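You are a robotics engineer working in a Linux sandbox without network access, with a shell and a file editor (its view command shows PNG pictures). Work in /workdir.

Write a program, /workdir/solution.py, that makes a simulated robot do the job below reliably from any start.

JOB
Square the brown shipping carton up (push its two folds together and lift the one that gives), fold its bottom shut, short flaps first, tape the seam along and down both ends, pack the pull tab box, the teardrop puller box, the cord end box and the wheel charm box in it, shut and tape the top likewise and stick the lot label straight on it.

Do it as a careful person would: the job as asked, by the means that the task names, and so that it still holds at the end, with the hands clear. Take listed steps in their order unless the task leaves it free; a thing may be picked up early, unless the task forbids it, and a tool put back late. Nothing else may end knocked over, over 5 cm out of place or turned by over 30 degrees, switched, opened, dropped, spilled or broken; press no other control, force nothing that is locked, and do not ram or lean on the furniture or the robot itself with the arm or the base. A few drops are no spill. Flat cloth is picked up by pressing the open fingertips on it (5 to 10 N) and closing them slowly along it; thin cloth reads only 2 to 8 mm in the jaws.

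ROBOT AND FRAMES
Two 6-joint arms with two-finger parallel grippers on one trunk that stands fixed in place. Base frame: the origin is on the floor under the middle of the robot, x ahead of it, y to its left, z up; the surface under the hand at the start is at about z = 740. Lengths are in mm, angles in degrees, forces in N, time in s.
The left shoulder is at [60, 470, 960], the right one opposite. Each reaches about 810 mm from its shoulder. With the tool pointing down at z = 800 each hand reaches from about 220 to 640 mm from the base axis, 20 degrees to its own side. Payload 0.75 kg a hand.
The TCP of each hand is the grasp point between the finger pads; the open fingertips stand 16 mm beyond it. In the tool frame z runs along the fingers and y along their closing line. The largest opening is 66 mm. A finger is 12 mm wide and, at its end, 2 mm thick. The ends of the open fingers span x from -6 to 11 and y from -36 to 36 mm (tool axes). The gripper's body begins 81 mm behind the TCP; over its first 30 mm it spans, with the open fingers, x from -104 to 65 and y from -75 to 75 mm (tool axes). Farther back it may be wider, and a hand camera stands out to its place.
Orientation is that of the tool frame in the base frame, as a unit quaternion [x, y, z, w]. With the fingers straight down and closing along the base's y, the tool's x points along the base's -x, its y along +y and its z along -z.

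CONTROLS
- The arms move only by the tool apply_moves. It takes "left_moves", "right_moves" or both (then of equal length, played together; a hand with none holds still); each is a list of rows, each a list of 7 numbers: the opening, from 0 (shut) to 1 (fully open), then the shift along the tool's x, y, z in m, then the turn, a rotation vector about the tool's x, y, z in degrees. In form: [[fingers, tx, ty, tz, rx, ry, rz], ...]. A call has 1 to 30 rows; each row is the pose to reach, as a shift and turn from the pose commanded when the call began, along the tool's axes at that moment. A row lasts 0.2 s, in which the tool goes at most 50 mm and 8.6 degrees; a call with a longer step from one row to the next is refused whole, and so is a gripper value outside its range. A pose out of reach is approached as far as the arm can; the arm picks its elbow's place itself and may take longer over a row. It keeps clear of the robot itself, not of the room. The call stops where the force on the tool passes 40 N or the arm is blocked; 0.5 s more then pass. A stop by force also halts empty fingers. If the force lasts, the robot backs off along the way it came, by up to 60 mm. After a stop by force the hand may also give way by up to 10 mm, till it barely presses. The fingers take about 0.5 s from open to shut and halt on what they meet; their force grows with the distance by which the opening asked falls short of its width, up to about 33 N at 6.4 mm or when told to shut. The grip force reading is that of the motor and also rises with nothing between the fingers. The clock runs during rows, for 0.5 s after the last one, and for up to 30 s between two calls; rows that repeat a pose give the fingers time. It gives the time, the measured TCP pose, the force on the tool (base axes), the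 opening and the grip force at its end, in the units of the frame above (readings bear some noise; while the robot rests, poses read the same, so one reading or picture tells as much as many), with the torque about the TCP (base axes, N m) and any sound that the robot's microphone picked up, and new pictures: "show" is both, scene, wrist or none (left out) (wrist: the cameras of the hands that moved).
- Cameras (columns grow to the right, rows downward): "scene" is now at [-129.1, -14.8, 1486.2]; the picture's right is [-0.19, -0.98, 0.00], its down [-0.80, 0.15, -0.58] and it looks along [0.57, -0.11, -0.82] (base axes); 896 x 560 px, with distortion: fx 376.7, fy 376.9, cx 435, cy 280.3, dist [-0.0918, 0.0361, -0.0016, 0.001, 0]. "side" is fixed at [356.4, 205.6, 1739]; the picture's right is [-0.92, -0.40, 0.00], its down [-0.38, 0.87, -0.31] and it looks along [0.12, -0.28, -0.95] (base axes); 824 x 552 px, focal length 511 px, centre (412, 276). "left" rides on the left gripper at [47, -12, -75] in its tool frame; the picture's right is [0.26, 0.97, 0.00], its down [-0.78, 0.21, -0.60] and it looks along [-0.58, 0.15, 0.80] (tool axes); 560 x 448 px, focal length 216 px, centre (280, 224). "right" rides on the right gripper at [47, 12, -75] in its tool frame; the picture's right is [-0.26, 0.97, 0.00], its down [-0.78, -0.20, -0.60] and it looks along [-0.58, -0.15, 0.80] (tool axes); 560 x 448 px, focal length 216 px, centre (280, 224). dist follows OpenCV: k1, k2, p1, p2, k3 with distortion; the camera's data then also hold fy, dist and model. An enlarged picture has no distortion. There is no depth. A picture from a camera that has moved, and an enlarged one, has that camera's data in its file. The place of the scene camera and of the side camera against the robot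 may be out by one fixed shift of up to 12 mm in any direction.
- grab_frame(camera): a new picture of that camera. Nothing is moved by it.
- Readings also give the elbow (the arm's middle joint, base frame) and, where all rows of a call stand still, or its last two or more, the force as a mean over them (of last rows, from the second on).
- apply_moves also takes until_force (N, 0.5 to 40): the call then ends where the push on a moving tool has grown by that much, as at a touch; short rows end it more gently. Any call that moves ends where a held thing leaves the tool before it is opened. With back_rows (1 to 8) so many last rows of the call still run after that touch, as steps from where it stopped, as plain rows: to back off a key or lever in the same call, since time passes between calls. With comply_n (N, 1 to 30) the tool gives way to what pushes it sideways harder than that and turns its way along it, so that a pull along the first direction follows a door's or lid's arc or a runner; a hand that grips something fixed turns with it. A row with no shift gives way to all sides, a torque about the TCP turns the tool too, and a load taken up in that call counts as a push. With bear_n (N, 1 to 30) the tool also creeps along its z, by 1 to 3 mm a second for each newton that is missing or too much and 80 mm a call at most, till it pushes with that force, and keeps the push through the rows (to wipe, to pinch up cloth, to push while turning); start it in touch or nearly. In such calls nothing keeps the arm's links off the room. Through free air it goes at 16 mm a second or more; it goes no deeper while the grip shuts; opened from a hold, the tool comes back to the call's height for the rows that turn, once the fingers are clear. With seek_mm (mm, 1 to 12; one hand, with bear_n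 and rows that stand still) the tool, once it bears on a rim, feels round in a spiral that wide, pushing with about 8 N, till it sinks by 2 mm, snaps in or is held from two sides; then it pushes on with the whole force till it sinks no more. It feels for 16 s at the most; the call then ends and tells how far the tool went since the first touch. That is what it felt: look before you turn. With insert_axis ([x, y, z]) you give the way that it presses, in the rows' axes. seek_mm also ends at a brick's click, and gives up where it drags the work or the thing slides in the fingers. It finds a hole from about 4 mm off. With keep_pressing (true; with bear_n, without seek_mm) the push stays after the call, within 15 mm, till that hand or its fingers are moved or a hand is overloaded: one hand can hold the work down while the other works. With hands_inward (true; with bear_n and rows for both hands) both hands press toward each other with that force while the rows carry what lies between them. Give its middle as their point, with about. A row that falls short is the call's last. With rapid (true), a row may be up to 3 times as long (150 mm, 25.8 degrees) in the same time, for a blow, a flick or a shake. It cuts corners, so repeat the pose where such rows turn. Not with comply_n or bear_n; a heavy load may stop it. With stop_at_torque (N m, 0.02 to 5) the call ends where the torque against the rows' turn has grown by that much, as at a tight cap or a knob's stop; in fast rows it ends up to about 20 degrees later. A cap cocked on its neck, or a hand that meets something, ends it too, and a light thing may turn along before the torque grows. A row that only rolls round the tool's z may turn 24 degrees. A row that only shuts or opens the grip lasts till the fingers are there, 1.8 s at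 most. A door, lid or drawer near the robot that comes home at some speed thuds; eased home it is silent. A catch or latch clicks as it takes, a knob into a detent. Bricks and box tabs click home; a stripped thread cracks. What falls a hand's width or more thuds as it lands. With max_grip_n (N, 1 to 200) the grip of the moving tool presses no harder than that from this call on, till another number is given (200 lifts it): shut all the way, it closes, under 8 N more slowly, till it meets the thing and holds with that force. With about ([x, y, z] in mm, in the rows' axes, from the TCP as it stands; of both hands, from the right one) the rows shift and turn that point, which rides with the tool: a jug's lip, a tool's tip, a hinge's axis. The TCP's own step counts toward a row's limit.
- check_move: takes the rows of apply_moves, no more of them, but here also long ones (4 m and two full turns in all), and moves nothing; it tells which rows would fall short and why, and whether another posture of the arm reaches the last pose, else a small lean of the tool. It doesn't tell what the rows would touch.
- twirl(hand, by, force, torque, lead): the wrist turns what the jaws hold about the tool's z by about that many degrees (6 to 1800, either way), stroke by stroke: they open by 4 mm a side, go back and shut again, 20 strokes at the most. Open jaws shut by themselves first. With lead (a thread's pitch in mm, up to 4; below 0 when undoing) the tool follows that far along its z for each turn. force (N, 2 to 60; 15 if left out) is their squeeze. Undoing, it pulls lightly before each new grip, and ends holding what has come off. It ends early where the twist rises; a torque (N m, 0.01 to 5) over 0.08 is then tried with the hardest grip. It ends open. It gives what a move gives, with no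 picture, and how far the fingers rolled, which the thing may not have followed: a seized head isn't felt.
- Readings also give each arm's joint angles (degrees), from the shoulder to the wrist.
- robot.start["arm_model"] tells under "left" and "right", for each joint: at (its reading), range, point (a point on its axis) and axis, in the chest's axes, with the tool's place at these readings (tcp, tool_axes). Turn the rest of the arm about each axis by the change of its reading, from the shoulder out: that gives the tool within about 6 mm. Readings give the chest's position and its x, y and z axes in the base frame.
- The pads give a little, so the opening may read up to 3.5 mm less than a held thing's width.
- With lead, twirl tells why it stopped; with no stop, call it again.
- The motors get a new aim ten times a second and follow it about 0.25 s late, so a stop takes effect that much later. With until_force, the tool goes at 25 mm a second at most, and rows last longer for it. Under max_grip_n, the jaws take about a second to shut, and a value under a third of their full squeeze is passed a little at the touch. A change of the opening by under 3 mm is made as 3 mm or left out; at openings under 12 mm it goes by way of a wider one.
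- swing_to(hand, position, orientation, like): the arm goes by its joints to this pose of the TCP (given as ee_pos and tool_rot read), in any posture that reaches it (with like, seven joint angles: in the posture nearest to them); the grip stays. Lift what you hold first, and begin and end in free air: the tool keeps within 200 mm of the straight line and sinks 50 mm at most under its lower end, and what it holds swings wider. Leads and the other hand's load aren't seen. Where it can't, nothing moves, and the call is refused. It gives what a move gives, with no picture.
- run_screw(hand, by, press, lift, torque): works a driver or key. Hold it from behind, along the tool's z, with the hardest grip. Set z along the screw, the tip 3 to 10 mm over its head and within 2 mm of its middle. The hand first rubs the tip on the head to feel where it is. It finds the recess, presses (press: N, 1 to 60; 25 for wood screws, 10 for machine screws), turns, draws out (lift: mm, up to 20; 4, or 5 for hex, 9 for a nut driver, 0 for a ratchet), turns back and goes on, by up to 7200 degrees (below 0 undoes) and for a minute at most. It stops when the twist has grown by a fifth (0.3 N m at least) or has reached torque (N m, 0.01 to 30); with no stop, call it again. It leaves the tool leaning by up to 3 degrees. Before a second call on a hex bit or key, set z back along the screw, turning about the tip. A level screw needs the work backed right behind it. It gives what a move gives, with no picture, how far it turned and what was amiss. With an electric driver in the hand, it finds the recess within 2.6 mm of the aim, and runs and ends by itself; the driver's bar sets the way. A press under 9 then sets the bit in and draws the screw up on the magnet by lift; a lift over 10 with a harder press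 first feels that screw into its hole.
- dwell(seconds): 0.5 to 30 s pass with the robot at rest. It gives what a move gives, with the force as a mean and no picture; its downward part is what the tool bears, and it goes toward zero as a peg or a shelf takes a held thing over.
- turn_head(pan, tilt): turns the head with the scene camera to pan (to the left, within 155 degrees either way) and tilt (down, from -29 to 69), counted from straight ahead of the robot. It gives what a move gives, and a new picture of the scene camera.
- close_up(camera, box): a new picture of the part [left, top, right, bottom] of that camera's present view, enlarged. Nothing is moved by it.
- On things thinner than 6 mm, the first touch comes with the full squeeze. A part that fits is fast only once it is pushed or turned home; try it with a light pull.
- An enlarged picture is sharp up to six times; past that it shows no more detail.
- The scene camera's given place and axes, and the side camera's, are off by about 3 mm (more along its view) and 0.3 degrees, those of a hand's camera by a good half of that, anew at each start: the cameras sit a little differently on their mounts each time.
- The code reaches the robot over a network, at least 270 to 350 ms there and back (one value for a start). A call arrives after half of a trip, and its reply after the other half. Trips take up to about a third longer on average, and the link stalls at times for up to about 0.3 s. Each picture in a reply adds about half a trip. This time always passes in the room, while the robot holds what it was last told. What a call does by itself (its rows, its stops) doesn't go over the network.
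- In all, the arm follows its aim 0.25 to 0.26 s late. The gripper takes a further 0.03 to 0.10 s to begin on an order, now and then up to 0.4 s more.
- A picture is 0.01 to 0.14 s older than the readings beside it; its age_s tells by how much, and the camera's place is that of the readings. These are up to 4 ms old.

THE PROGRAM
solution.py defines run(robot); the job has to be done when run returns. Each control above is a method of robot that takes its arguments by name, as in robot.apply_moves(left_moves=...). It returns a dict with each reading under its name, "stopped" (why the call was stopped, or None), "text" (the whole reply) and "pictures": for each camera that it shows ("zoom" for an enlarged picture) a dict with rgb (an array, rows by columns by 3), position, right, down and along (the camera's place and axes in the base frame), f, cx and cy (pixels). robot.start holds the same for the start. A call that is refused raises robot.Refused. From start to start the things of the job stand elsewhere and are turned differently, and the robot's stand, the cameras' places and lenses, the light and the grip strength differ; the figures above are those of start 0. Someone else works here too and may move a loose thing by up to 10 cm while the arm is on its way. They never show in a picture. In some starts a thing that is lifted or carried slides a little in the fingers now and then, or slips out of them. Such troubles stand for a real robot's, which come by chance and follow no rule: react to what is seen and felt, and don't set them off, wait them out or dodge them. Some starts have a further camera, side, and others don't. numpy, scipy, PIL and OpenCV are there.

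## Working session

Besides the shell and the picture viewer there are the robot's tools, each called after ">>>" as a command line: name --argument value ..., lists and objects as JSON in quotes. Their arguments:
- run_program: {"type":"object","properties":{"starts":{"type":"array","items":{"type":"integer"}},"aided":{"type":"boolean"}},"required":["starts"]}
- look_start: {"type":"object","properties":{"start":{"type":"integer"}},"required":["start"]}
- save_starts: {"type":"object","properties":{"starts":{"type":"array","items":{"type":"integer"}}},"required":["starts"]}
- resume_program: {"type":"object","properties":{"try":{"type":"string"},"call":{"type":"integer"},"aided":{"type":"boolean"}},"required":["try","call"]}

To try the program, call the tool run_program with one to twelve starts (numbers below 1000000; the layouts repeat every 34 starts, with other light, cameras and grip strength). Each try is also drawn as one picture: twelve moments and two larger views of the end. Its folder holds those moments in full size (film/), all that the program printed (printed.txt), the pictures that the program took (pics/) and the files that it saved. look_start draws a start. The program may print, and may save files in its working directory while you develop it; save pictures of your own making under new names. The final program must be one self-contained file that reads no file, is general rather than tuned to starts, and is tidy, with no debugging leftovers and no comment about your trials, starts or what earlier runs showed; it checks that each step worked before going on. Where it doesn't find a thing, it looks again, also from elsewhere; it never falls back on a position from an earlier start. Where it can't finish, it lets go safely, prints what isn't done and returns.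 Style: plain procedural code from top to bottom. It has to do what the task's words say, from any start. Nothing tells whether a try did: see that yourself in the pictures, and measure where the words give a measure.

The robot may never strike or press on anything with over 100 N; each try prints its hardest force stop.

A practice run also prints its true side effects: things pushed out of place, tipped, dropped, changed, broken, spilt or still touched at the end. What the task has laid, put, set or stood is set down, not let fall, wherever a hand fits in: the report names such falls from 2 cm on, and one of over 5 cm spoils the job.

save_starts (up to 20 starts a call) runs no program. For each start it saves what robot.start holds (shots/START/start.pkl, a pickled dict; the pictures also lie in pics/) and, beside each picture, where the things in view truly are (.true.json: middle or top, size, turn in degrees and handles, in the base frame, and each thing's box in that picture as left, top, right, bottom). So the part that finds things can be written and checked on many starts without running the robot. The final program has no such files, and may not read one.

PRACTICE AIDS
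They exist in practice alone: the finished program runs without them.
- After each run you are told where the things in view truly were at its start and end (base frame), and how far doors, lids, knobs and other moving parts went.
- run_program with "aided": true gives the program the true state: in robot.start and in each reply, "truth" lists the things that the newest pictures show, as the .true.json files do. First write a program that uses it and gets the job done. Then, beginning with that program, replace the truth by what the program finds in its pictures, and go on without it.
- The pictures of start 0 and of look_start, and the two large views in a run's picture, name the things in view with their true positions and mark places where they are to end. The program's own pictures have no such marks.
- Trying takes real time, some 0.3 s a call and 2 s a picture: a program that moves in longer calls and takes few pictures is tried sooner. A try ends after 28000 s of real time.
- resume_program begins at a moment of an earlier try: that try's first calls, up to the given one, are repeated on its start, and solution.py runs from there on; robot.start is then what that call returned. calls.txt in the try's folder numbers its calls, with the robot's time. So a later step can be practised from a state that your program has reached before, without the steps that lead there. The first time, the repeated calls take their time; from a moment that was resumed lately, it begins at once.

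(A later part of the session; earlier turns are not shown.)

```bash
cd /workdir && cat dev/prep.py
```

```text
# ---------------------------------------------------------------- making room

PLATE_FRONT, PLATE_TOP = 185, 846
HAND_BODY = np.vstack([block((-22, 30), (-75, 75), (-108, -81)), block([65], (-24, 24), (-95, -73)), block([-104], (-22, 22), (-140, -100))])
OPEN_FINGERS = np.vstack([block((-3 - .33 * d, 8 + .27 * d), (-35 - .35 * d, 35 + .35 * d), [16 - d]) for d in range(0, 80, 10)])
LIP_PLACES, HOOK_X, SQUARE = (0, 25, 50), -35, 85.5


def outline(pose, xs, ys):
    """A rectangle on the table, by its corners in order."""
    return at(pose, [(xs[0], ys[0], 0), (xs[1], ys[0], 0), (xs[1], ys[1], 0), (xs[0], ys[1], 0)])[:, :2]


def apart(a, b):
    """The gap between two such rectangles; below zero they overlap."""
    gaps_found = []
    for one, other in ((a, b), (b, a)):
        normal = (np.roll(one, -1, 0) - one)[:, ::-1] * [1, -1]
        normal /= np.linalg.norm(normal, axis=1, keepdims=True)
        gaps_found.append(((other @ normal.T).min(0) - (one * normal).sum(1)).max())
    return max(gaps_found)


def feeder_outline():
    return outline(seen['label'], (-58, 88), (-61, 61))


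def gun_outlines():
    return [outline(seen['tape gun'], *sides) for sides in (((-16, 92), (-30, 48)), ((-1, 77), (-45, 63)), ((-154, 0), (-31, -6)),
                                                           ((-35, 155), (-64, 25)))]


def hook(pose, angle, out=0):
    """Place and orientation for the right finger that holds the right fold up while the walls stand at that angle."""
    fold = vec(HOOK_X, -110 - 150 * cosd(angle) - 4 * sind(angle), 744 + 150 * sind(angle) - 4 * cosd(angle))
    under, slope = np.interp(angle, [2, 25], [4, 14]), max(angle, 54)
    return (at(pose, fold + under * vec(0, cosd(slope), -sind(slope)) - out * vec(0, sind(slope), cosd(slope))),
            rz(pose[2]) @ rx(np.interp(angle, [60, 150], [30, 50])) @ DOWN)


def lip_hold(pose, x, y, z):
    """Place and orientation for the shut left fingers, leaning back so that the upper layer can rise past them."""
    return at(pose, [x, y, z]), rz(pose[2]) @ ry(-48) @ rx(-10) @ rz(-79) @ DOWN


def far_things():
    """Points of whatever stands behind the flat carton, told by its sharp edges."""
    x, y = seen['label'][:2]
    view = look('scene', block((x, x + 200), (y - 550, y), [TABLE]), 0)
    dy, dx = np.gradient(overhead(view, cv2.GaussianBlur(np.log(view['light']), (0, 0), 1.5), (x + 230, y - 320, 0), TABLE, 220, 2), 2)
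    points = np.argwhere(np.hypot(dx, dy)[:, :90] > .025)[::5, ::-1] * 2.0 + [x + 10, y - 540]
    known = [outline(seen['flat carton'], (-140, 145), (-280, 130)), outline(seen['tape gun'], (-160, 240), (-140, 80))]
    return vec([(x + 200, y)] + [p for p in points if all(cv2.pointPolygonTest(k.astype(np.float32), tuple(p), False) < 0 for k in known)])


def room_round(pose, ys):
    """The gap between the carton, reaching that far to its right and left, and the other things."""
    beyond = (site['behind'] - pose[:2]) @ rz(pose[2])[:2, :2]
    return min(np.maximum(beyond[:, 0] - 122, beyond[:, 1] - ys[1] - 30).min(),
               *[apart(outline(pose, (-122, 122), ys), thing) for thing in site['things']])


def lip_room(pose, y):
    return min(hand_room(*lip_hold(pose, -129, y, 742)), hand_room(*lip_hold(pose, -112, y, 739)))


def squaring_room(pose):
    """The least room, in mm, that the arms, the table and the other things leave for squaring the carton at a pose."""
    return min(max(lip_room(pose, y) - y / 5 for y in LIP_PLACES), room_round(pose, (-262, 198)),
               555 - np.linalg.norm(at(pose, [HOOK_X, -170, 1000]) - arm['right']['shoulder']),
               at(pose, [(-125, -265, 0), (HOOK_X - 30, -373, 0)])[:, 0].min() - PLATE_FRONT,
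               at(pose, [(-140, 50, 0), (-125, 0, 0), (HOOK_X - 10, -275, 0)])[:, 0].min() - site['front'],
               *[apart(outline(pose, (HOOK_X - 25, HOOK_X + 25), (-360, -260)), thing) for thing in site['things']])


def squaring_pose():
    """A pose with room for squaring, near to where the flat carton lies."""
    def merit(pose):
        return min(squaring_room(pose), 15) - np.linalg.norm((pose - seen['flat carton']) * [1, 1, 3]) / 30

    best = max([seen['flat carton'], *block(range(400, 540, 20), range(-280, 0, 20), range(-36, 10, 9))], key=merit)
    for step in (10, 5):
        best = max(best + block(*[(-step, 0, step)] * 3) * [1, 1, .45], key=merit)
    return best


def drag_flat_carton(goal):
    """Slides the flat carton to the goal under the right fingertips, which twist the farther the more they slip on it."""
    def press(place, z, push=(0, 0, 0)):
        return to(at(place, [0, -120, z]), rz(between(pose[2], place[2], twist)) @ DOWN, 1, push)

    def fits(pose, slack):
        return squaring_room(pose) > min(squaring_room(goal), 12) - slack

    def path(detour):
        middle = (pose + goal) / 2 + detour * [1, 1, (goal - pose)[2] / 100]
        return [between(a, b, f) for a, b in ((pose, middle), (middle, goal)) for f in (1 / 3, 2 / 3, 1)]

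    arm['right']['contact'] = TIP
    pose, twist = find('flat carton'), 1
    for _ in range(10):
        if fits(pose, 5):
            return
        way = path(max(block(*[range(-60, 61, 30)] * 3), key=lambda detour: sum(
            min(room_round(p, (-260, 110)), 6) for p in path(detour)) - np.linalg.norm(detour) / 20))
        go('right', via('right', *press(pose, 860)[:3]))
        if moved(pose, find('flat carton')) > 6:
            pose = seen['flat carton']
            continue
        go('right', press(pose, 765), step=25)
        go('right', [press(pose, 749), press(pose, 749, -5 * UP), to()], step=5)
        pulls = [3 * unit(at(b, [0, -120, 0]) - at(a, [0, -120, 0]) + UP) - 5 * UP for a, b in zip([pose] + way, way)]
        go('right', [press(p, 749, pull) for p, pull in zip(way, pulls)] + [to(), to(), to(push=-2 * UP)], step=8, turn=2.5)
        go('right', [press(goal, 753), press(goal, 765), press(goal, 900)], step=25)
        seen['flat carton'] = goal
        flat_report('dragged', goal)
        was, pose = pose, find('flat carton')
        turned = (pose[2] - was[2]) / (goal[2] - was[2]) if abs(goal[2] - was[2]) > 5 else 1
        twist = np.clip(twist / np.clip(turned, .4, 1.5), 1, 1.7)
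    require(fits(pose, 15), 'the flat carton could not be slid to a free place')


def survey():
    """Finds the things, moves the gun aside, and chooses where on the table to work."""
    site['front'], site['left'] = table_edges()
    for name in ('label', *BOXES):
        find(name)
    site['gun'] = find('tape gun')
    if site['gun'][1] > -505:
        attempt(move_gun, vec(site['gun'][0], -535, site['gun'][2]))
    site.update(things=gun_outlines() + [feeder_outline()], behind=far_things(),
                hand=np.vstack([HAND_BODY, body_as_read(*lip_hold(vec(430, -130, -20), -120, 25, 745))]))
    site['squaring'], ahead = squaring_pose(), np.clip(site['front'] - 305, 0, 20)
    site.update(standing=vec(385 + ahead, -45, 0), taping=vec(378 + ahead, -94 + ahead / 2, 21),
                packing=vec(min(375 + ahead, seen['label'][0] - 192), 50, -2),
                work=[outline((0, 0, 0), (0, 900), (-400, 150)), outline((0, 0, 0), (0, 500), (-400, 228)),
                      outline(site['squaring'], (-130, 130), (0, 200))])
    note('site', site['squaring'], seen['flat carton'], site['front'], site['left'])


# ---------------------------------------------------------------- boxes

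HEMMED_IN = 500


def box_outline(pose):
    return outline(pose, (-45, 45), (-26, 26))


def box_grip(pose, floor, lean, low, tilt=0):
    """Place and orientation of fingertips that hold a box that low, leaning along it, with the box rocked on an edge by tilt."""
    edge = 26 * np.sign(tilt)
    return (at(pose, vec(0, -edge, floor) + rx(tilt) @ [15 - (lean - 20) * .8, edge, low]),
            rz(pose[2]) @ rx(tilt) @ ry(-lean) @ DOWN)


def body_as_read(p, R):
    """The left hand's body about a pose as the robot itself reckons it, which keeps that off its base plate."""
    a = arm['left']
    q = posture('left', p, R)
    (p0, R0, _, _), (p1, R1, _, _) = forward('left', q), forward('left', q - a['offset'])
    return (HAND_BODY @ R1.T + p1 - p0 - a['shift']) @ R0


def hand_room(p, R):
    """The room, in mm, that a pose of the left fingertips leaves to the base plate and to the end of the arm's easy reach."""
    body = (site['hand'] - TIP) @ R.T + p
    return min(np.maximum(body[:, 0] - PLATE_FRONT, body[:, 2] - PLATE_TOP).min(),
               570 - np.linalg.norm(p - 216 * R[:, 2] - arm['left']['shoulder']))


def strain(p, R):
    """How awkward a pose of the left fingertips is for the arm; under 100 it is easy."""
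    cramped = 8 * max(0, 10 - hand_room(p, R))
    if cramped > 300:
        return 1000
    p = p - R @ TIP
    q, miss = inverse('left', p, R, posture('left', p, R))
    return (cramped + 50 * miss + abs(q[5]) / 2 + abs(q[3]) / 4 + 5 * max(0, 30 - q[4])
            + 10 * max(0, abs(q[3]) - 150, abs(q[5]) - 150))


def finger_room(name, p, R, out):
    """The gap that the open fingers leave to the other boxes and the feeder on their way to a grip, which ends against out."""
    way = [p, p + 18 * out] + [p + between(36 * out, -85 * R[:, 2], f) for f in (0, .25, .5, .75)]
    points = np.vstack([(OPEN_FINGERS - TIP) @ R.T + place for place in way])
    solids = [(seen[other], (45, 26, TABLE + BOX_HEIGHT)) for other in BOXES if other != name and other in seen]
    solids += [(seen['label'], (58, 39, LABEL_LEVEL + 2)), (shifted(seen['label'], 24, 0), (64, 61, LABEL_LEVEL + 2))]
    return min((np.abs((points - at(pose, [0, 0, 0])) @ rz(pose[2])) - reach).max(1).min() for pose, reach in solids)


def grip_place(pose, lean, low, tilt):
    """Place and orientation of the fingertips for picking a box off the table, and the direction that they come from."""
    p, R = box_grip(pose, TABLE, lean, low, tilt)
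    return p + .45 * tilt * rz(pose[2])[:, 1], R, rz(pose[2]) @ rx(tilt) @ UP


def easiest_grip(name, pose, low, leans=(20,), tilts=(0,)):
    """How awkward the best grip on a box is, and that grip: the box's pose (maybe turned by half), lean and tilt."""
    grips = []
    for way in (pose, pose + [0, 0, 180]):
        for lean, tilt, _ in block(leans, tilts, [0]):
            room = min(finger_room(name, *grip_place(way, lean, low, tilt)), apart(box_outline(pose), feeder_outline()) + 3)
            cost = 2 * HEMMED_IN if room < -1 else strain(*box_grip(way, TABLE + 10, lean, 10, tilt)) + HEMMED_IN * (room < 2)
            grips.append((cost + 12 * max(0, 7 - room) + lean - 20 + 2.5 * abs(tilt), way, lean, tilt))
    return min(grips, key=lambda grip: grip[0])


def take_box(name, low, height, leans=(20,), tilts=(0,)):
    """Picks a box up by its long sides and lifts it by that height."""
    a = arm['left']
    a['contact'] = TIP
    grip = []

    def place_over(pose):
        cost, *grip[:] = easiest_grip(name, pose, low, leans, tilts)
        require(cost < 2 * HEMMED_IN, f'there is no room to grip the {name}')
        p, R = box_grip(grip[0], TABLE, grip[1], 10, grip[2])
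        return p - 85 * R[:, 2], R

    for tries_left in (2, 1, 0):
        pose = hover(name, 'left', place_over)
        was, lean, tilt = grip
        box_report('hover', name, was, pose)
        pose = vec(*pose[:2], was[2] + upper_side(pose[2] - was[2]))
        p, R, out = grip_place(pose, lean, low, tilt)
        go('left', to(p + (46 - low) * out, R))
        settle('left')
        now = glance(name, 'left', pose)
        note('last look', name[:5], None if now is None else moved(pose, now))
        if not tries_left or now is not None and moved(pose, now) < 6:
            break
        go('left', to(p - 85 * R[:, 2]))
    go('left', [to(p)] + SHUT_JAWS + [to(), to()], step=10, max_grip_n=14)
    if not 46 < a['width'] < 56 + abs(tilt) / 4:
        raise Trouble(f'the {name} was not gripped')
    a['holds'] = name
    go('left', [to(p + 15 * UP), to(p + height * UP)], step=20)
    box_report('lifted', name)


def put_box(pose, floor, clear, lean, low, tilt=0):
    """Sets the held box down there, from that height; tilted, it lands on one edge and rocks flat."""
    p, R = box_grip(pose, floor, lean, low, tilt)
    above, out = vec(p[0], p[1], clear), rz(pose[2]) @ rx(tilt) @ UP
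    go('left', via('left', above, R))
    settle('left')
    box_report('above', arm['left']['holds'])
    go('left', [to(p + 18 * UP)], step=15)
    go('left', [to(p + UP), to()], step=5)
    arm['left']['holds'] = None
    go('left', [to(p + 2 * UP, g=.92), to(), to(), to(p + 25 * out), to(above + 9 * (out - UP))], step=20)
    go('left', to(g=1), max_grip_n=200)


def parking_room(pose, zones):
    return min(apart(box_outline(pose), zone) for zone in zones)


def neighbours(name):
    return [box_outline(seen[other]) for other in BOXES if other != name and other in seen] + [feeder_outline()]


def slide_box(name):
    """Slides a box that the open fingers can't get round to a freer place, under the shut fingertips."""
    def press(pose, z):
        outward = unit(np.r_[pose[:2] - arm['left']['shoulder'][:2], 0])
        return vec(*pose[:2], TABLE + BOX_HEIGHT + z), leaning(outward, 22, np.cross(UP, outward))

    def merit(place):
        passing = min(parking_room(between(pose, place, f), others) for f in (.2, .4, .6, .8, 1))
        on_table = min(place[0] - max(site['front'] + 30, 280), site['left'] - 40 - place[1])
        fingers = max(finger_room(name, *grip_place(place + [0, 0, turn], 20, 10, 0)) for turn in (0, 180))
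        return (min(parking_room(place, neighbours(name)), 35) + 2 * min(fingers, 10) + min(on_table, 0) - moved(pose, place) / 8
                - 100 * (passing < min(parking_room(pose, others), 5) - 1))

    arm['left']['contact'] = TIP
    pose = hover(name, 'left', lambda pose: (press(pose, 75)[0] - 20 * press(pose, 0)[1][:, 2], press(pose, 0)[1]))
    others = neighbours(name) + [outline(carton['pose'], (-80, 80), (-116, 116)) if carton else outline(seen['flat carton'], (-121, 121), (-261, 111))]
    place = max(pose + block(range(-70, 71, 10), range(-70, 71, 10), [0]), key=merit)
    pull = 2 * unit(np.r_[(place - pose)[:2], 1]) - 4 * UP
    go('left', [to(*press(pose, 55), 0), to(), to(), to(*press(pose, 12))], step=15)
    settle('left')
    go('left', [to(*press(pose, 0)), to(push=-4 * UP), to(), to(press(place, 0)[0], push=pull), to(), to(push=SLACK), to(press(place, 15)[0])], step=5)
    go('left', to(press(place, 90)[0]))
    seen[name] = place
    box_report('slid', name, place)


def park_box(name):
    """Sees to it that a box stands on the left, clear of the work and easy to grip."""
    pose, leans, tilts = find(name), (20, 35), (0, -10, 10, -20, 20)
    if parking_room(pose, site['work']) > 0 and easiest_grip(name, pose, 20)[0] < 170:
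        return
    if easiest_grip(name, pose, 10, leans, tilts)[0] >= HEMMED_IN:
        slide_box(name)
        pose = find(name)
    lean = easiest_grip(name, pose, 10, leans, tilts)[2]
    for place in sorted(block(range(290, 620, 6), range(200, 480, 10), [90]), key=lambda place: place[0] + abs(place[1] - 290) / 3):
        corners = box_outline(place)
        if (corners[:, 0].min() > site['front'] + 5 and corners[:, 1].max() < site['left'] - 5 and parking_room(place, site['work']) > 5
                and parking_room(place, neighbours(name)) > 28 and easiest_grip(name, place, 10, [lean])[0] < 150):
            break
    else:
        raise Trouble(f'there is no place for the {name}')
    passing = min(apart(outline(between(pose, place, f), (-50, 50), (-50, 50)), feeder_outline()) for f in (0, .2, .4, .6, .8))
    height = 62 if passing > 15 else 98
    take_box(name, 10, height, [lean], tilts)
    put_box(easiest_grip(name, place, 10, [lean])[1], TABLE, TABLE + 12 + height, lean, 10)
    seen[name] = place
    box_report('parked', name, place)
    go('left', to(vec(*aim('left')[:2], 860)))
    require(parking_room(find(name, 'left'), site['work']) > -5, f'the {name} is still in the way')


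def park_boxes():
    """Parks the boxes, the freest and farthest left first."""
    waiting = list(BOXES)
    while waiting:
        name = max(waiting, key=lambda name: min(finger_room(name, *grip_place(seen[name], 20, 10, 0)), 8) + seen[name][1] / 100)
        attempt(park_box, name)
        waiting.remove(name)
    rest('left')


# ---------------------------------------------------------------- squaring

def tube(shape):
    """The opened carton on its side: shape is its pose and the angle of its end walls."""
    base = block((-120, 120), np.array([-1, 1]) * (111 + 3 * sind(shape[3])), [741])
    return [at(shape, np.vstack([base, base + [0, -150 * cosd(shape[3]), 4 + 152 * sind(shape[3])]]))]


def follow_tube():
    """Looks again at the lying carton, flat or opened, and gives its pose."""
    if seen['tube'][3] > 10:
        seen['tube'] = see_carton(tube, [15, 15, 8, 15], seen['tube'])
    else:
        pose = glance('flat carton', 'scene', seen['tube'][:3])
        require(pose is not None, 'the flat carton is not where it was')
        seen['tube'] = np.r_[pose, 2]
    return seen['tube'][:3]


def hold_lip(pose, y):
    """Presses the left fingers on the narrow lip by which the carton's lower layer stands out."""
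    go('left', to(*lip_hold(pose, -129, y + 15, 762)), step=20)
    go('left', to(*lip_hold(pose, -129, y + 15, 750)), step=5)
    require(feel({'left': -UP}, hold=2), 'the table was not felt')
    table, lift, ahead = point('left')[2], 6.5, rz(pose[2])[:, 0]
    for _ in range(4):
        go('left', [to(*lip_hold(pose, -129, y + 15, table + lift + 9), push=SLACK), to(), to(g=0), to(), to(*lip_hold(pose, -128, y, table + lift)), to()], step=5)
        settle('left')
        go('left', [to(*lip_hold(pose, -116, y, table + lift)), to(*lip_hold(pose, -113, y, table + lift - 3))], step=3)
        note('lip in', y, point('left')[2] - table)
        feel({'left': unit(.35 * ahead - UP)}, hold=5)
        height = point('left')[2] - table
        note('lip', table, lift, height)
        if 2 < height < 6:
            go('left', [to(push=2 * ahead - 10 * UP), to()])
            if lag('left')[2] < 3:
                return
        lift += -2 if height > 6 else 1
        leave_lip()
        pose = follow_tube()
    raise Trouble('the lip of the carton was not felt')


def leave_lip():
    """Rolls the left fingertips, which frees them where they have dug into the card, and takes them off it."""
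    lip, R = point('left'), arm['left']['R']
    for roll in (40, 60, -40):
        go('left', [to(lip, push=-2 * UP), to(R=R @ rz(roll)), to(), to(push=SLACK), to(lip + 22 * UP), to()], step=5)
        note('off lip', lag('left'))
        if np.linalg.norm(lag('left')) < 5.5:
            return
    raise Trouble('the carton clings to the left fingers')


def hold_flap(pose, y):
    """Presses the left fingers on the lower flap, which the opened carton has laid bare."""
    go('left', [to(*lip_hold(pose, -130, y, 764)), to(*lip_hold(pose, -115, y, 757))], step=15)
    settle('left')
    require(feel({'left': -UP}, hold=5), "the carton's flap was not felt")
    go('left', [to(push=-9 * UP), to()])


def leave_tube(pose, y, low):
    """Takes the left fingers off the squared carton while the right hand holds it down, as the card may cling to them."""
    across = rz(pose[2])[:, 1]
    go('right', [to(aim('right') - 10 * across + 50 * UP), to(at(pose, [HOOK_X, -10, 918]) + low)])
    go('right', [to(at(pose, [HOOK_X, -10, 897]) + low), to(push=-4.5 * UP), to()], step=5)
    flat_report('held')
    leave_lip()
    go('left', to(*lip_hold(pose, -150, y + 60, 900)), step=20)
    flat_report('off')
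    go('right', [to(push=SLACK), to(aim('right') + 30 * UP), to(at(pose, [HOOK_X, -225, 975]))], step=20)
    rest('left')
    flat_report('left')
    follow_tube()
    require(seen['tube'][3] > SQUARE - 4, 'the carton fell back')


def square_carton():
    """Holds the left fold's side down, pushes the right fold toward it and lifts that until the carton stays square."""
    if 'tube' in seen:
        rest(*HANDS)
        seen['tube'] = see_carton(tube, [30, 30, 15, 15], *[np.r_[seen['tube'][:3], angle] for angle in (3, 30, 55, 80)])
        seen['flat carton'] = seen['tube'][:3]
        if seen['tube'][3] > SQUARE:
            return
    if 'tube' not in seen or seen['tube'][3] <= 10:
        drag_flat_carton(site['squaring'])
        seen['tube'] = np.r_[seen['flat carton'], 2]
    arm['left']['contact'], arm['right']['contact'] = vec(6, 2, 16), vec(2.5, -33, 16)
    pose, angle = seen['tube'][:3], seen['tube'][3]
    y = max(LIP_PLACES, key=lambda y: min(lip_room(pose, y), 18) - y / 8)
    fold, R = hook(pose, angle)
    beside = -22 * rz(pose[2])[:, 1]
    move(via('left', *lip_hold(pose, -135, y + 40, 850), 0), via('right', fold + beside + 105 * UP, R, 1))
    require(moved(pose, follow_tube()) < (15 if angle > 10 else 6), 'the carton was moved')
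    (hold_lip if angle < 25 else hold_flap)(pose, y)
    pose, low, seat = follow_tube() if angle <= 10 else pose, 0, point('left')[2]
    across = rz(pose[2])[:, 1]

    def sweep(start, end, push):
        angles = np.linspace(start, end, int(abs(end - start) / 5.5) + 2)
        go('right', [to(hook(pose, a)[0] + low, hook(pose, a)[1], push=push * across) for a in angles], step=10)

    was_flat = angle <= 10
    if not was_flat:
        go('right', to(hook(pose, angle)[0] + beside), step=15)
    else:
        go('right', [to(at(pose, [HOOK_X, -272, 765]))], step=20)
        go('right', [to(at(pose, [HOOK_X, -272, 750]))], step=5)
        feel({'right': -UP}, hold=2)
        low, angle = (point('right')[2] - TABLE) * UP, 45
        go('right', to(hook(pose, 2, -1)[0] + low, push=1.5 * across), step=3)
        sweep(5, 40, 1)
        flat_report('40')
        seen['tube'][3] = 40
        follow_tube()
        if seen['tube'][3] < 28 or point('left')[2] < seat - 2:
            sweep(35, 5, 0)
            raise Trouble('the carton did not open')
    for fold_count in range(1, 6):
        sweep(angle, 110, 1)
        note('seat', point('left')[2] - seat)
        if point('left')[2] > seat - 2:
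            go('right', [to(hook(pose, a)[0] + low, hook(pose, a)[1], push=1.5 * across - down * UP)
                         for a, down in ((116, 1), (122, 2), (128, 4), (134, 7))] + [to()] * 10, step=10)
            flat_report('top')
            sweep(130, 110, 0)
        sweep(105, 70, 0)
        flat_report('rest')
        seen['tube'][3], angle = 86, 70
        pose = follow_tube()
        note('seat', point('left')[2] - seat)
        require(seen['tube'][3] < 100, 'the carton caught on the hand')
        held = point('left')[2] > seat - 2
        if seen['tube'][3] > SQUARE - max(0, fold_count - 2) and not (was_flat and held and fold_count == 1):
            break
        require(held, 'the left fingers slipped off the carton')
    else:
        raise Trouble('the carton does not stay square')
    leave_tube(pose, y, low)


def stand_carton_up(goal):
    """Pinches the upper flap of the carton's bottom and stands the carton on its head at the goal."""
    def pinch(Q, middle, bend=0, back=0):
        R = ry(bend) @ axes([cosd(30), sind(30), 0], -UP)
        return middle + Q @ ([-46, 0, 76.5] + ry(bend) @ [-62, 0, 0] - back * R[:, 2]), Q @ R

    a = arm['right']
    a['contact'] = PAD
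    shape = seen['tube'] = see_carton(tube, [40, 40, 20, 5], seen['tube'])
    lying, middle = rz(shape[2]), at(shape, [0, -75 * cosd(shape[3]), 818])
    p, R = pinch(lying, middle, 15, 45)
    go('right', via('right', p + 60 * UP, R, .8) + [to(p - 4 * UP)])
    tops = [shifted(s, 0, -150 * cosd(s[3])) for s in (shape, see_carton(tube, [30, 30, 15, 5], shape))]
    require(moved(*tops) < 12, 'the carton was moved')
    go('right', [to(pinch(lying, middle, 15)[0] - 8 * UP), to(g=.4), to(*pinch(lying, middle, 15), 0), to(), to(), to()], step=15)
    if a['width'] < .8:
        raise Trouble("the carton's flap was not gripped")
    a['holds'] = 'carton'
    go('right', to(*pinch(lying, middle + 25 * UP, 5)), step=10)
    upright, halfway = rz(goal[2]) @ ry(90), vec(goal[0], middle[1], 862)
    turn = rotvec(upright @ lying.T)
    go('right', [to(*pinch(rot(turn * f) @ lying, between(middle, halfway, f) + (10 + 40 * sind(162 * f)) * UP)) for f in (.25, .5, .75, 1)]
       + [to(*pinch(upright, vec(*goal[:2], 880)))], step=25, turn=5)
    go('right', [to(*pinch(upright, vec(*goal[:2], 859))), to()], step=6)
    a['holds'] = None
    go('right', [to(g=.6), to(), to(), to(aim('right') - 55 * a['R'][:, 2])], step=15)
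    stand_at(goal)
    carton.update(top=BOTTOM, bent={})
    rest('right')
    locate()
    require(moved(goal, carton['pose']) < 60, 'the carton does not stand where it should')
```

```bash
cd /workdir && cat dev/find.py; cat dev/dbg.py | head -175
```

```text
# ---------------------------------------------------------------- finding things

BOXES = {'pull tab box': 'yellow', 'teardrop puller box': 'green', 'cord end box': None, 'wheel charm box': 'red'}
BOX_HEIGHT, LABEL_LEVEL = 34, 815
RESTS = {'left': vec(240, 520, 1040), 'right': vec(240, -520, 1040)}

# The flat carton: x across its folds, y to the left; its upper layer bulges a little.
FLAT_CARTON = [np.column_stack([part[:, :2], np.interp(part[:, 1], [-260, -40, 110], [751.2, 752, 744.2])]) for part in (
    block((-45.5, 45.5), (-260.7, -40, 110.5), [0]), block((-117.2, 117.2), (-257.3, -40, 106), [0]),
    block((-120.7, 120.7), (-257.3, -43), [0]))] + [block((-120.7, 120.7), (-107, 106), [743.6])]

# The red parts of the tape gun, x from its handle to its roller.
GUN_HUB, GUN_HANDLE = disc(37.5, 9, 36.5, [793]), block((-150, -22), (-28.3, -8.6), (754, 781))

seen = {}
site = {}


def square(near, reach):
    return block((near[0] - reach, near[0] + reach), (near[1] - reach, near[1] + reach), (TABLE, TABLE + 60))


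def upper_side(yaw):
    return (yaw + 90) % 180 - 90


def card(view, parts):
    """The pixels of bare card, without the table's tint beside it."""
    mask = hue(view, 'card') & (view['warm'] < .62)
    inside = mask & cover(view, parts)
    return mask & (view['brown'] > .55 * np.median(view['brown'][inside])) if inside.any() else mask


def outline_pose(view, mask, parts_at, guess, spread):
    """The pose that puts the silhouette of parts_at(pose) on the mask's edge, and the share of the edge that agrees."""
    edge = rim(view, mask, parts_at(guess))
    if len(edge) < 30:
        return guess, 0
    pose = fit(lambda x: gaps(view, edge, parts_at(x)), guess, spread)
    return pose, np.mean(np.abs(gaps(view, edge, parts_at(pose))) < 2.5)


def shifted(pose, x, y):
    return vec(*at(pose, [x, y, 0])[:2], pose[2])


def spot_flat_carton(view, near, reach):
    solid = morph(morph(hue(view, 'card') & (view['warm'] < .62), cv2.MORPH_CLOSE, 5), cv2.MORPH_OPEN, view['f'] / 25)
    guesses = [shifted((x, y, upper_side(yaw + 90)), 0, 75) for x, y, yaw, length, width in patches(view, solid, TABLE + 8)
               if 320 < length < 470 and 200 < width < 330]
    for guess in guesses + [near] * (len(near) == 3):
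        mask = card(view, placed(guess, FLAT_CARTON))
        pose, share = outline_pose(view, mask, lambda x: placed(x, FLAT_CARTON), guess, [50, 50, 20])
        if share > .5:
            return pose


def spot_gun(view, near, reach):
    red = hue(view, 'red')
    found = patches(view, red, TABLE + 45)
    guesses = [shifted((*hub[:2], np.degrees(np.arctan2(*(hub - handle)[1::-1])) - 12), -38, -9)
               for hub in found if 55 < hub[4] <= hub[3] < 100
               for handle in found if 90 < handle[3] < 190 and handle[4] < 65 and 100 < np.linalg.norm(handle[:2] - hub[:2]) < 165]
    for guess in guesses + [near] * (len(near) == 3):
        pose, share = outline_pose(view, red, lambda x: placed(x, [GUN_HUB, GUN_HANDLE]), guess, [30, 30, 15])
        if share > .5:
            return pose


def spot_rectangle(view, size, z, near, reach, yaws):
    pose, clear = bright_rectangle(view, view['white'], size, z, near, reach, 2, yaws)
    if clear > .4:
        pose, clear = bright_rectangle(view, view['white'], size, z, pose, 5, .5, pose[2] + np.arange(-4, 4.1, .5))
        return pose if clear > .4 else None


def spot_label(view, near, reach):
    return spot_rectangle(view, (114, 76), LABEL_LEVEL, near, reach, range(-60, 61, 4))


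def spot_print(view, near):
    """The pose of the two lines of print on a box, which show from close by."""
    light = overhead(view, view['light'], near, TABLE + BOX_HEIGHT, 70, .5)
    ink = light < .72 * cv2.morphologyEx(light, cv2.MORPH_CLOSE, np.ones((9, 9)))
    _, parts, sizes, _ = cv2.connectedComponentsWithStats(ink.astype(np.uint8))
    letters = ((sizes[:, 2:4].max(1) < 60) & (sizes[:, 2:4].min(1) > 1))[parts]
    for line in outlines(cv2.morphologyEx(letters.astype(np.uint8), cv2.MORPH_CLOSE, np.ones((25, 25)))):
        centre, sides, yaw = cv2.minAreaRect(np.float32(line / 2 - 70))
        if 61 < max(sides) < 72 and 22.5 < min(sides) < 28 and np.hypot(*centre) < 25:
            return shifted(near, *centre) + [0, 0, upper_side(yaw + 90 * (sides[0] < sides[1]))]


def spot_box(view, near, reach, colour):
    """A coloured box is told by its colour and placed by its label; the white one by its top, its label or its print."""
    if colour:
        tries = [((77, 39), patch, 24) for patch in patches(view, hue(view, colour), TABLE + 22)
                 if 70 < patch[3] < 140 and 40 < patch[4] < 110]
    else:
        tries = [((90, 52), near, reach), ((77, 39), near, reach)]
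        coloured = [cv2.convexHull(line) for other in filter(None, BOXES.values()) for line in outlines(hue(view, other))]
        cv2.fillPoly(view['white'], [hull for hull in coloured if len(view['white']) ** 2 / 4 > cv2.contourArea(hull)], 3.5)
        stroke = 4 * view['f'] / np.linalg.norm(vec(*near[:2], TABLE) - view['position'])
        view['white'] = cv2.morphologyEx(view['white'], cv2.MORPH_CLOSE, np.ones((int(stroke) | 1,) * 2))
    for size, place, reach in tries:
        pose = spot_rectangle(view, size, TABLE + BOX_HEIGHT, place, reach, range(0, 180, 4))
        if pose is not None:
            return pose
    if not colour and len(near) == 3:
        return spot_print(view, near)


# For each thing: how to spot it, its radius, and the middle and reach of the part of the table where it belongs.
THINGS = {'flat carton': (spot_flat_carton, 290, (450, -150), 200), 'tape gun': (spot_gun, 190, (480, -500), 200),
          'label': (spot_label, 80, (600, 120), 240),
          **{name: (partial(spot_box, colour=colour), 65, (420, 200), 300) for name, colour in BOXES.items()}}


def rest(*hands):
    """Takes these hands up and aside, out of the scene camera's view."""
    hands = [h for h in hands if np.linalg.norm(aim(h) - RESTS[h]) > 30]
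    if hands:
        move(**{h: [to(vec(*aim(h)[:2], max(aim(h)[2], 1000)))] for h in hands})
        move(**{h: via(h, RESTS[h], DOWN) for h in hands})
    for h in hands:
        if np.linalg.norm(lag(h)) > 7:
            note('healed', h, lag(h))
            restart(h)


def gaze(h, p, target, roll=0):
    """Way points that take a hand to p with its camera on the target."""
    return via(h, p, axes(target - p, np.cross(UP, p - arm[h]['shoulder'])) @ rz(roll) @ ry(22)) + [to()]


def glance(name, camera, near):
    """The pose of a thing in a close view of the place near, or None."""
    spot, radius = THINGS[name][:2]
    return None if near is None else spot(look(camera, square(near, radius), 10), near, 16)


def find(name, hand=None):
    """The pose (x, y, yaw) of a thing on the table: where it was, elsewhere, with the arms out of the way, or from a hand."""
    spot, radius, home, reach = THINGS[name]
    free = [h for h in HANDS if not arm[h]['holds'] and not arm[h]['push'].any()]

    def still(camera):
        pose = glance(name, camera, seen.get(name))
        return pose if pose is not None and moved(seen[name], pose) < 15 else None

    def anywhere(camera):
        return glance(name, camera, spot(look(camera, square(home, reach + radius / 2), 0), home, reach))

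    def sightings():
        yield from map(still, [hand, 'scene'] if hand else ['scene'])
        note('search', name)
        rest(*free)
        yield still('scene')
        yield anywhere('scene')
        for h in sorted(free, key=lambda h: abs(RESTS[h][1] - home[1])):
            go(h, gaze(h, (RESTS[h] + vec(*home, 1060)) / 2, vec(*home, TABLE)))
            pose = anywhere(h)
            rest(h)
            yield pose

    for pose in sightings():
        if pose is not None:
            seen[name] = pose
            return pose
    raise Trouble(f'the {name} was not found')


def moved(was, now):
    """About how far, in mm, a thing has moved between two poses."""
    return np.hypot(np.linalg.norm(now[:2] - was[:2]), upper_side(now[2] - was[2]))


def hover(name, h, place_over, g=1):
    """Takes a hand to place_over(pose of a thing), until the thing is seen to stay there. Gives its pose."""
    pose, stayed = find(name), False
    for _ in range(4):
        p, R = place_over(pose)
        level = max(aim(h)[2], p[2] + 40)
        go(h, to(vec(*aim(h)[:2], level)))
        go(h, via(h, vec(*p[:2], min(level, max(p[2] + 40, 950))), R, g) + [to(p), to()])
        if not stayed:
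            was, pose = pose, find(name, h)
            stayed = moved(was, pose) < 12
        if stayed and np.linalg.norm(aim(h) - p) < 1:
            return pose
    raise Trouble(f'the {name} does not stay in its place')


def see_carton(parts_at, spread, *guesses):
    """The opened carton's pose and shape from its silhouette: near one of the guesses, or else all round the best."""
    view = look('scene', np.vstack([part for guess in guesses for part in parts_at(guess)]), 120)
    mask = hue(view, 'card')
    edge = rim(view, mask, [part for guess in guesses for part in parts_at(guess)])

    def fitted(start):
        near = edge[np.abs(gaps(view, edge, parts_at(start))) < 30]
        shape = fit(lambda x: gaps(view, near, parts_at(x)), start, spread, (12, 8, 6, 4, 3, 2, 2, 1.5, 1.5, 1.5))
        whole = len(outlines(cover(view, parts_at(start)))[0]) / 4
        return np.sum(np.abs(gaps(view, edge, parts_at(shape))) < 2.5) / whole, shape, start

    support, shape, guess = max(map(fitted, guesses), key=lambda found: found[0])
    if support < .5:
        others = [fitted(guess + np.r_[shift, 0]) for shift in block(*[range(-80, 81, 40)] * 2, (-18, 0, 18))]
        support, shape, _ = max([(support + .1, shape, guess)] + others, key=lambda found: found[0])
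    noteview('carton', view, mask, parts_at(shape), shape, support, guess)
    require(support > .4, 'the carton does not look as it should')
    return shape


def table_edges():
    """The x of the table's front edge and the y of its left edge."""
    view = look('scene', block((170, 750), (-400, 620), [TABLE]), 0)
    top = overhead(view, np.log(view['light']), (450, 150, 0), TABLE, 450, 3)
    ahead = np.percentile(top[:210, :140], 85, axis=0)
    front = 3 * np.flatnonzero((ahead < np.median(ahead[-30:]) - .4) | (np.arange(140) < 73))[-1] + 3
    bare = overhead(view, (view['warm'] < .3) & (view['light'] > 55), (450, 150, 0), TABLE, 450, 3)
    return front, 310 + 3 * np.r_[bare[204:274, front // 3 + 20:front // 3 + 110].mean(1) < .4, True].argmax()


# ---------------------------------------------------------------- calibration

# Places and rolls from which each hand's camera views the flat carton.
VIEWS = {'left': [(280, 70, 990, 20), (380, 30, 940, 30), (440, 30, 940, 50), (460, 80, 930, -40), (340, 170, 910, -50),
                  (410, 100, 990, -130), (450, 30, 1020, -160)],
         'right': [(280, -480, 950, -40), (440, -340, 1010, -110), (330, -300, 990, -110), (370, -260, 970, -30),
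                   (400, -340, 920, 60), (410, -280, 930, 90), (380, -360, 980, 140)]}

# Unknowns: the carton's pose; each camera's shift and turn on its mount; each arm's joint offsets and shift.
UNKNOWNS = {'scene': slice(3, 9), 'left': slice(9, 24), 'right': slice(24, 39)}
SPREADS = np.r_[[50] * 3, [7] * 3, [.3] * 3, ([1.7] * 3 + [.17] * 3 + [3] * 6 + [6] * 3) * 2]


def sighting(camera, pose):
    """The flat carton's edge in a new picture, and the arm's readings with it."""
    parts = placed(pose, FLAT_CARTON)
    view = look(camera, at(pose, block((-122, 122), (-260, 110), [TABLE + 6])), 50)
    shot = dict(camera=camera, f=view['f'], centre=view['centre'], edge=rim(view, card(view, parts), parts))
    if camera in arm:
        shot.update(read=arm[camera]['read'], q=vec(latest[camera + '_joint angles'])[JOINTS])
    return shot


def sighting_gaps(shots, x):
    parts, each = placed(x[:3], FLAT_CARTON), []
    for shot in shots:
        camera, error = shot['camera'], x[UNKNOWNS[shot['camera']]]
        p, R = np.zeros(3), np.eye(3)
        if camera in arm:
            (p0, R0, _, _), (p1, R1, _, _) = forward(camera, shot['q']), forward(camera, shot['q'] + error[6:12])
            p, R = shot['read'][0] + p1 - p0 + error[12:], R1 @ R0.T @ shot['read'][1]
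        view = dict(shot, position=p + R @ (eyes[camera]['position'] + error[:3]), axes=R @ rot(error[3:6]) @ eyes[camera]['axes'])
        each.append(gaps(view, shot['edge'], parts))
    return each


def calibrate():
    """Brings both arms and all cameras into one frame by viewing the flat carton from many sides."""
    for _ in range(3):
        pose = find('flat carton')
        shots = [sighting('scene', pose)]
        for places in zip(*VIEWS.values()):
            move(*[gaze(h, vec(place[:3]), at(pose, [0, -75, TABLE]), place[3]) for h, place in zip(HANDS, places)])
            shots += [sighting(h, pose) for h in HANDS]
        rest(*HANDS)
        if moved(pose, find('flat carton')) > 2:
            continue
        shots = [shot for shot in shots if len(shot['edge']) > 30]
        x = fit(lambda x: np.concatenate(sighting_gaps(shots, x)), np.r_[pose, np.zeros(36)], SPREADS,
                (20, 12, 12, 8, 6, 4, 3, 2, 2, 1.5) + (1,) * 10)
        good = [shot['camera'] for shot, gap in zip(shots, sighting_gaps(shots, x)) if np.median(np.abs(gap)) < 1.5]
        note('calibrated', x, [np.median(np.abs(gap)) for gap in sighting_gaps(shots, x)])
        if 'scene' in good and all(good.count(h) >= 5 for h in HANDS):
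            break
    else:
        raise Trouble('the arms and cameras could not be calibrated')
    for camera, eye in eyes.items():
        error = x[UNKNOWNS[camera]]
        eye.update(position=eye['position'] + error[:3], axes=rot(error[3:6]) @ eye['axes'])
        if camera in arm:
            arm[camera].update(offset=error[6:12], shift=error[12:])
    take_readings(dict(latest))
    for h in HANDS:
        restart(h)
    seen['flat carton'] = x[:3]


# ---- debugging aids
import builtins, json
from PIL import Image
np.set_printoptions(precision=1, suppress=True, linewidth=200)
T = {}
MEM = {}; WARN=[0]
def print(*a):
    if bot is not None and hasattr(bot, 'apply_moves'): builtins.print(*a, file=open('out.txt', 'a'))
    else: builtins.print(*a)
def rep(h, tag='', J=0):
    a = arm[h]
    print(f"{tag} t={latest['time']:.0f} {h[0]} aim {aim(h)} err {point(h)-aim(h)} rot {rotvec(a['facing']@a['R'].T)} F {a['force']} w {a['width']}" + (f" J {a['angles']}" if J else ''))
def dproj(c, P):
    d = np.atleast_2d(vec(P)) - c['position']; x = d@c['right']/(d@c['along']); y = d@c['down']/(d@c['along'])
    if c.get('dist') is not None:
        k1, k2, p1, p2, k3 = c['dist']; r2 = x*x+y*y; k = 1+r2*(k1+r2*(k2+r2*k3))
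        x, y = x*k+2*p1*x*y+p2*(r2+2*x*x), y*k+p1*(r2+2*y*y)+2*p2*x*y
    return np.column_stack([c['cx']+c['f']*x, c['cy']+c.get('fy', c['f'])*y])
def dsave(p, name):
    Image.fromarray(p['rgb']).save(name+'.png')
    json.dump({k: (np.asarray(v).tolist()) for k, v in p.items() if k != 'rgb'}, open(name+'.json', 'w'))
def snap(cam, name, P=None, size=300):
    c = p = bot.grab_frame(camera=cam)['pictures'][cam]
    if P is not None:
        u, v = dproj(c, P)[0]; H, W = c['rgb'].shape[:2]; hw = min(W/2, c['f']*size/2/np.linalg.norm(vec(P)-c['position'])); hh = hw*H/W
        u = np.clip(u, hw, W-hw); v = np.clip(v, hh, H-hh)
        p = bot.close_up(camera=cam, box=[int(u-hw), int(v-hh), int(u+hw), int(v+hh)])['pictures']['zoom']
    dsave(p, name); return p
def tru(*names, cams=('scene', 'side')):
    T.clear()
    for c in cams:
        if c=='side' and not MEM.get('side'): continue
        for t in bot.grab_frame(camera=c).get('truth') or []: T[t['name'].replace('brown shipping carton', 'C')] = t
    for n, t in T.items():
        if any(k in n for k in names): print('   ', n, {k: v for k, v in t.items() if k in ('centre', 'top', 'yaw', 'tilt', 'now', 'foot_top_z')})
    return T
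def angs(tag='', cams=('side',)):
    tru(cams=cams)
    print('  ', tag, ' '.join(f"{''.join(w[0] for w in n.split()[1:])}={t['now']:.0f}" for n, t in sorted(T.items()) if 'now' in t and abs(t['now']) > 1.5), '|', ' '.join(f"{n} {t.get('centre', t.get('top'))} y{t['yaw']} t{t.get('tilt')}" for n, t in T.items() if n in ('C', 'C inside')))
def flat_truth():
    t = tru()['C inside']; C = rz(t['yaw']+90); c = vec(t['top'][0], t['top'][1], 0)+C@vec(40, 0, 0)
    return C, (lambda x, y, z: c+C@vec(x, y, z))
import pickle, zlib, base64
SKIP=[None]
def resume(robot):
    global bot
    STATE=min(STATES,key=lambda s:abs(s['time']-robot.start['time'])); st=pickle.loads(zlib.decompress(base64.b64decode(STATE['blob'])))
    bot=robot; arm.update(st['arm']); eyes.update(st['eyes']); seen.update(st['seen']); site.update(st['site']); carton.update(st['carton']); gun.update(st['gun']); MEM.update(st['mem']); MEM['aided']='truth' in robot.start; SKIP[0]=STATE['name']
    if carton: carton.setdefault('bent',{})
    site.setdefault('hand',HAND_BODY)
    take_readings(robot.start)
def mark(name):
    take_readings(bot.dwell(seconds=.5))
    blob=base64.b64encode(zlib.compress(pickle.dumps(dict(arm=arm,eyes=eyes,seen=seen,site=site,carton=carton,gun=gun,mem=MEM)))).decode()
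    open('marks.txt', 'a').write(name+' '+json.dumps(dict(time=latest['time'],name=name,blob=blob))+'\n')
class Done(Exception): pass
def stage(name):
    if SKIP[0] is not None:
        if SKIP[0]!=name: return False
        SKIP[0]=None
    elif name==globals().get('UNTIL'): raise Done
    else: mark(name)
    note('--',name); return True


def others(cams=('side','scene')):
    tru(cams=cams)
    for n,t in T.items():
        if not n.startswith('C ') and not n.endswith('box') and 'label' not in n and 'leaflet' not in n: print('     ',n,{k:v for k,v in t.items() if k not in('name','box')})
def gun_true(zguess):
    """true gun pose (origin, axes) from truth"""
    g=tru()['red tape gun']; c=vec(g['centre']); d=unit(vec(g['handles'][0])-c)
    u=unit(UP-d*(UP@d)); v=np.cross(d,u); al=np.clip(cosd(g['tilt'])/u[2],-1,1)
    z=max((al*u+s*np.sqrt(1-al*al)*v for s in(1,-1)),key=lambda z:z@zguess)
    a=np.degrees(np.arctan2(-17.5,-93.7)); x=rot(-a*z)@d
    return c,np.column_stack([x,np.cross(z,x),z])
ROLLER=vec(141.5,-50.5,0)
def gun_calib():
    a=arm['right']; c,G=gun_true(-a['facing'][:,2])
    a['contact']=a['facing'].T@(c+G@ROLLER-a['at']); Q=(G@DOWN).T@a['facing']
    print('  gun roller in hand',a['contact'],'rot',rotvec(Q),'true roller',c+G@ROLLER); return Q
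def carton_true():
    """centre and axes (x along length left->right wall, y front->back wall, z bottom->top) of the erected carton"""
    tru(); X=Z=None; pts=[]
    A=lambda n,k='axis': vec(T[n][k])
    print('   T',{n[2:]:(t.get('pivot'),t.get('axis'),t.get('now')) for n,t in T.items() if n.startswith('C ') and 'pivot' in t}, T.get('C'), T.get('C inside'))
def carton_pose(show=True):
    """true centre and axes of the squared carton: X toward the left wall, Y toward the back wall, Z toward its top"""
    tru(); rows=[];
    loc={'left bottom flap':(-112,0,-42),'right bottom flap':(112,0,-42),'left top flap':(-112,0,42),'right top flap':(112,0,42),'front bottom flap':(0,-76,-46),'back bottom flap':(0,77,-46),'front top flap':(0,-76,46),'back top flap':(0,77,46)}
    A=[];B=[]
    for n,l in loc.items():
        if 'C '+n in T: A.append(l); B.append(T['C '+n]['pivot'])
    for n,l in {'C':(0,-76,0),'C back wall':(0,77,0),'C left wall':(-112,0,0),'C right wall':(112,0,0)}.items():
        if n in T: A.append(l); B.append(T[n]['centre'])
    if len(A)<3 or np.linalg.matrix_rank(vec(A)-A[0],5)<2: return vec(*carton['centre'][:2],0),rz(carton['yaw']+90)
    A=vec(A)*[-1,1,1];B=vec(B); r,e=Rotation.align_vectors(B-B.mean(0),A-A.mean(0)); F=r.as_matrix(); c=B.mean(0)-F@A.mean(0)
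    if show: builtins.print('   carton',c,'X',np.round(F[:,0],2).tolist(),'Z',np.round(F[:,2],2).tolist(),f'n{len(A)} e{e/len(A)**.5:.1f}',' '.join(f"{''.join(w[0] for w in n.split()[1:])}={t['now']:.0f}" for n, t in sorted(T.items()) if 'now' in t and abs(t['now']) > 1.5),file=open('out.txt','a'))
    return c,F
_take=take_readings
def take_readings(reply):
    for l in reply.get('text','').split('\n'):
        if l and not l.startswith(('time:','left_','right_','chest','head','left joints allow','right joints allow','picture','truth')) and 'stops so far' not in l: print('   >>',l[:260])
    return _take(reply)
_command_for=command_for
def command_for(h,p,R,push):
    r=_command_for(h,p,R,push); q=arm[h]['q']; lo,hi=arm[h]['range']
    if (q[2]<30 or (q-lo).min()<3 or (hi-q).min()<3) and latest['time']!=WARN[0]: WARN[0]=latest['time']; print('   !! limit',h,p,q)
    return r

def kframe(show=True):
    """work frame of the standing carton: s along the seam (leftward), c across (away), z true height"""
    c,F=carton_pose(show); s=F[:,0]*np.sign(F[1,0]); s=unit([s[0],s[1],0]); K=np.column_stack([s,np.cross(s,UP),UP])
    return K,(lambda *v: vec(c[0],c[1],0)+K@vec(*v))
DRY=False; EXPECT=None
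def expect(c,X,Z):
    global EXPECT
    EXPECT=vec(c),np.column_stack([unit(X),np.cross(unit(Z),unit(X)),unit(Z)])
AIDED=[True]
def check(tag):
    if DRY or not MEM['aided']: return
    MEM['side']=False; c,F=carton_pose(False); K=np.column_stack([carton['s'],carton['c'],UP]); sx=F[:,0]*np.sign(F[:,0]@carton['s'])
    d=K.T@(c-carton['centre']); fl=' '.join(f"{''.join(w[0] for w in n.split()[1:])}={t['now']:.0f}" for n, t in sorted(T.items()) if 'now' in t and abs(t['now']) > 1.5 and n.split()[1:]!=['back','wall'])
    x=''
    if arm['right']['load']>2 and 'red tape gun' in T:
        g,G=gun_true(-arm['right']['facing'][:,2]); x=f"roller {K.T@(g+G@ROLLER-vec(c[0],c[1],0))} a {np.degrees(np.arctan2(-G[2,0],-G[:,0]@K[:,0])):.0f}"
    print(f"{tag:9s} t={latest['time']:.0f} d {d} yaw {np.degrees(np.arctan2(-sx[0],sx[1]))-carton['yaw']:.1f} tilt {np.degrees(np.arccos(np.abs(F[2]).max())):.0f} {fl} | L {K.T@(point('left')-aim('left'))} R {K.T@(point('right')-aim('right'))}",x)
MARKS=()
def see():
    c,F=carton_pose(False); sx=F[:,0]*np.sign(F[1,0]); return stand_at(c,np.degrees(np.arctan2(-sx[0],sx[1])))
def note(*a): print(f"[{latest['time']:.0f}]",*[np.round(x,1) if isinstance(x,(float,np.floating)) else np.round(vec(x),1) if isinstance(x,(list,tuple)) else x for x in a])
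NV=[0]
def noteview(tag,view,mask,parts,pose,share,guess=None):
    if tag=='carton' and MEM.get('aided'): tru(); view['truth']=dict(T,guess=guess,pose=pose,parts=parts)
    NV[0]+=1; name=f'{tag}{NV[0]:02d}'; note(name,pose,'share %.2f'%share); im=view['rgb'].copy(); e=rim(view,mask,parts)
    if len(e):
        for p,g in zip(e,gaps(view,e,parts)): cv2.circle(im,tuple(map(int,p)),2,(0,255,0) if abs(g)<2.5 else (255,0,255) if g>0 else (0,0,255),-1)
    Image.fromarray(im).save(name+'.png'); keepview(name,view)
def keepview(name,view):
    import pickle; pickle.dump({**{k:view[k] for k in('camera','position','axes','f','centre')},'png':cv2.imencode('.png',view['rgb'])[1],'truth':dict(view.get('truth',{}))},open(name+'.pkl','wb'))
def flat_report(tag,goal=None):
    if DRY or not MEM['aided']: return
    tru(cams=('scene',)); t=T.get('C'); w=T['C left wall']['now'] if 'C left wall' in T else 180-T['C back wall']['now'] if 'C back wall' in T else None
    note(tag,'true',t and (t['centre'],t['yaw']+90,t.get('tilt')).__repr__(),'wall',w,'goal',goal,'L',point('left')-aim('left'),'R',point('right')-aim('right'))
def box_report(tag,name,*poses):
    if DRY or not MEM['aided']: return
    tru(cams=('left','scene')); t=T.get(name); a=arm['left']
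    if not t: return note(tag,name,'unseen')
    x=[vec(*(p[:2]-t['centre'][:2]),upper_side(p[2]-t['yaw'])) for p in poses]
    if a['holds']: x+=['in hand',a['facing'].T@(vec(t['centre'])-point('left')),'tilt',t.get('tilt'),'w',a['width']]
    note(tag,name[:5],*x)
def gun_report():
    if DRY or not MEM['aided']: return
    a=arm['right']; tru(cams=('scene','right'))
    if 'red tape gun' not in T: return
    c,G=gun_true(-a['facing'][:,2]); note('  gun true roller',a['facing'].T@(c+G@ROLLER-a['at']),'rot',rotvec(a['facing'].T@G@DOWN),'seen',in_hand(ROLLER_ON_GUN,gun['slip']))
def label_report(tag):
    if DRY or not MEM['aided']: return
    tru(cams=('scene','left')); K=np.column_stack([carton['s'],carton['c'],UP]); t=T.get('lot label')
    if t: note(tag,K.T@(vec(t['centre'])-carton['centre']),'yaw',upper_side(t['yaw']-carton['yaw']),t['tilt'],t['foot_top_z'],'w',arm['left']['width'])
import traceback
_send=send
def send(rows,*a,**o):
    w=' '.join(f'{f.name}:{f.lineno}' for f in traceback.extract_stack() if f.filename==send.__code__.co_filename and f.name not in('run','job','both','go','move','send','attempt','<module>'))
    try: return _send(rows,*a,**o)
    finally:
        if not DRY: open('log.txt','a').write(f"{latest['time']:.0f} {w} "+' | '.join(f"{h[0]} {aim(h).round()} e{point(h)-aim(h)} r{rotvec(arm[h]['facing']@arm[h]['R'].T).round()} F{arm[h]['force'].round()} w{arm[h]['width']} q{arm[h]['angles'].round()}" for h in rows).replace('. ',' ').replace('.]',']').replace('  ',' ').replace('  ',' ').replace('[ ','[')+'\n')
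# ---- end of aids
```

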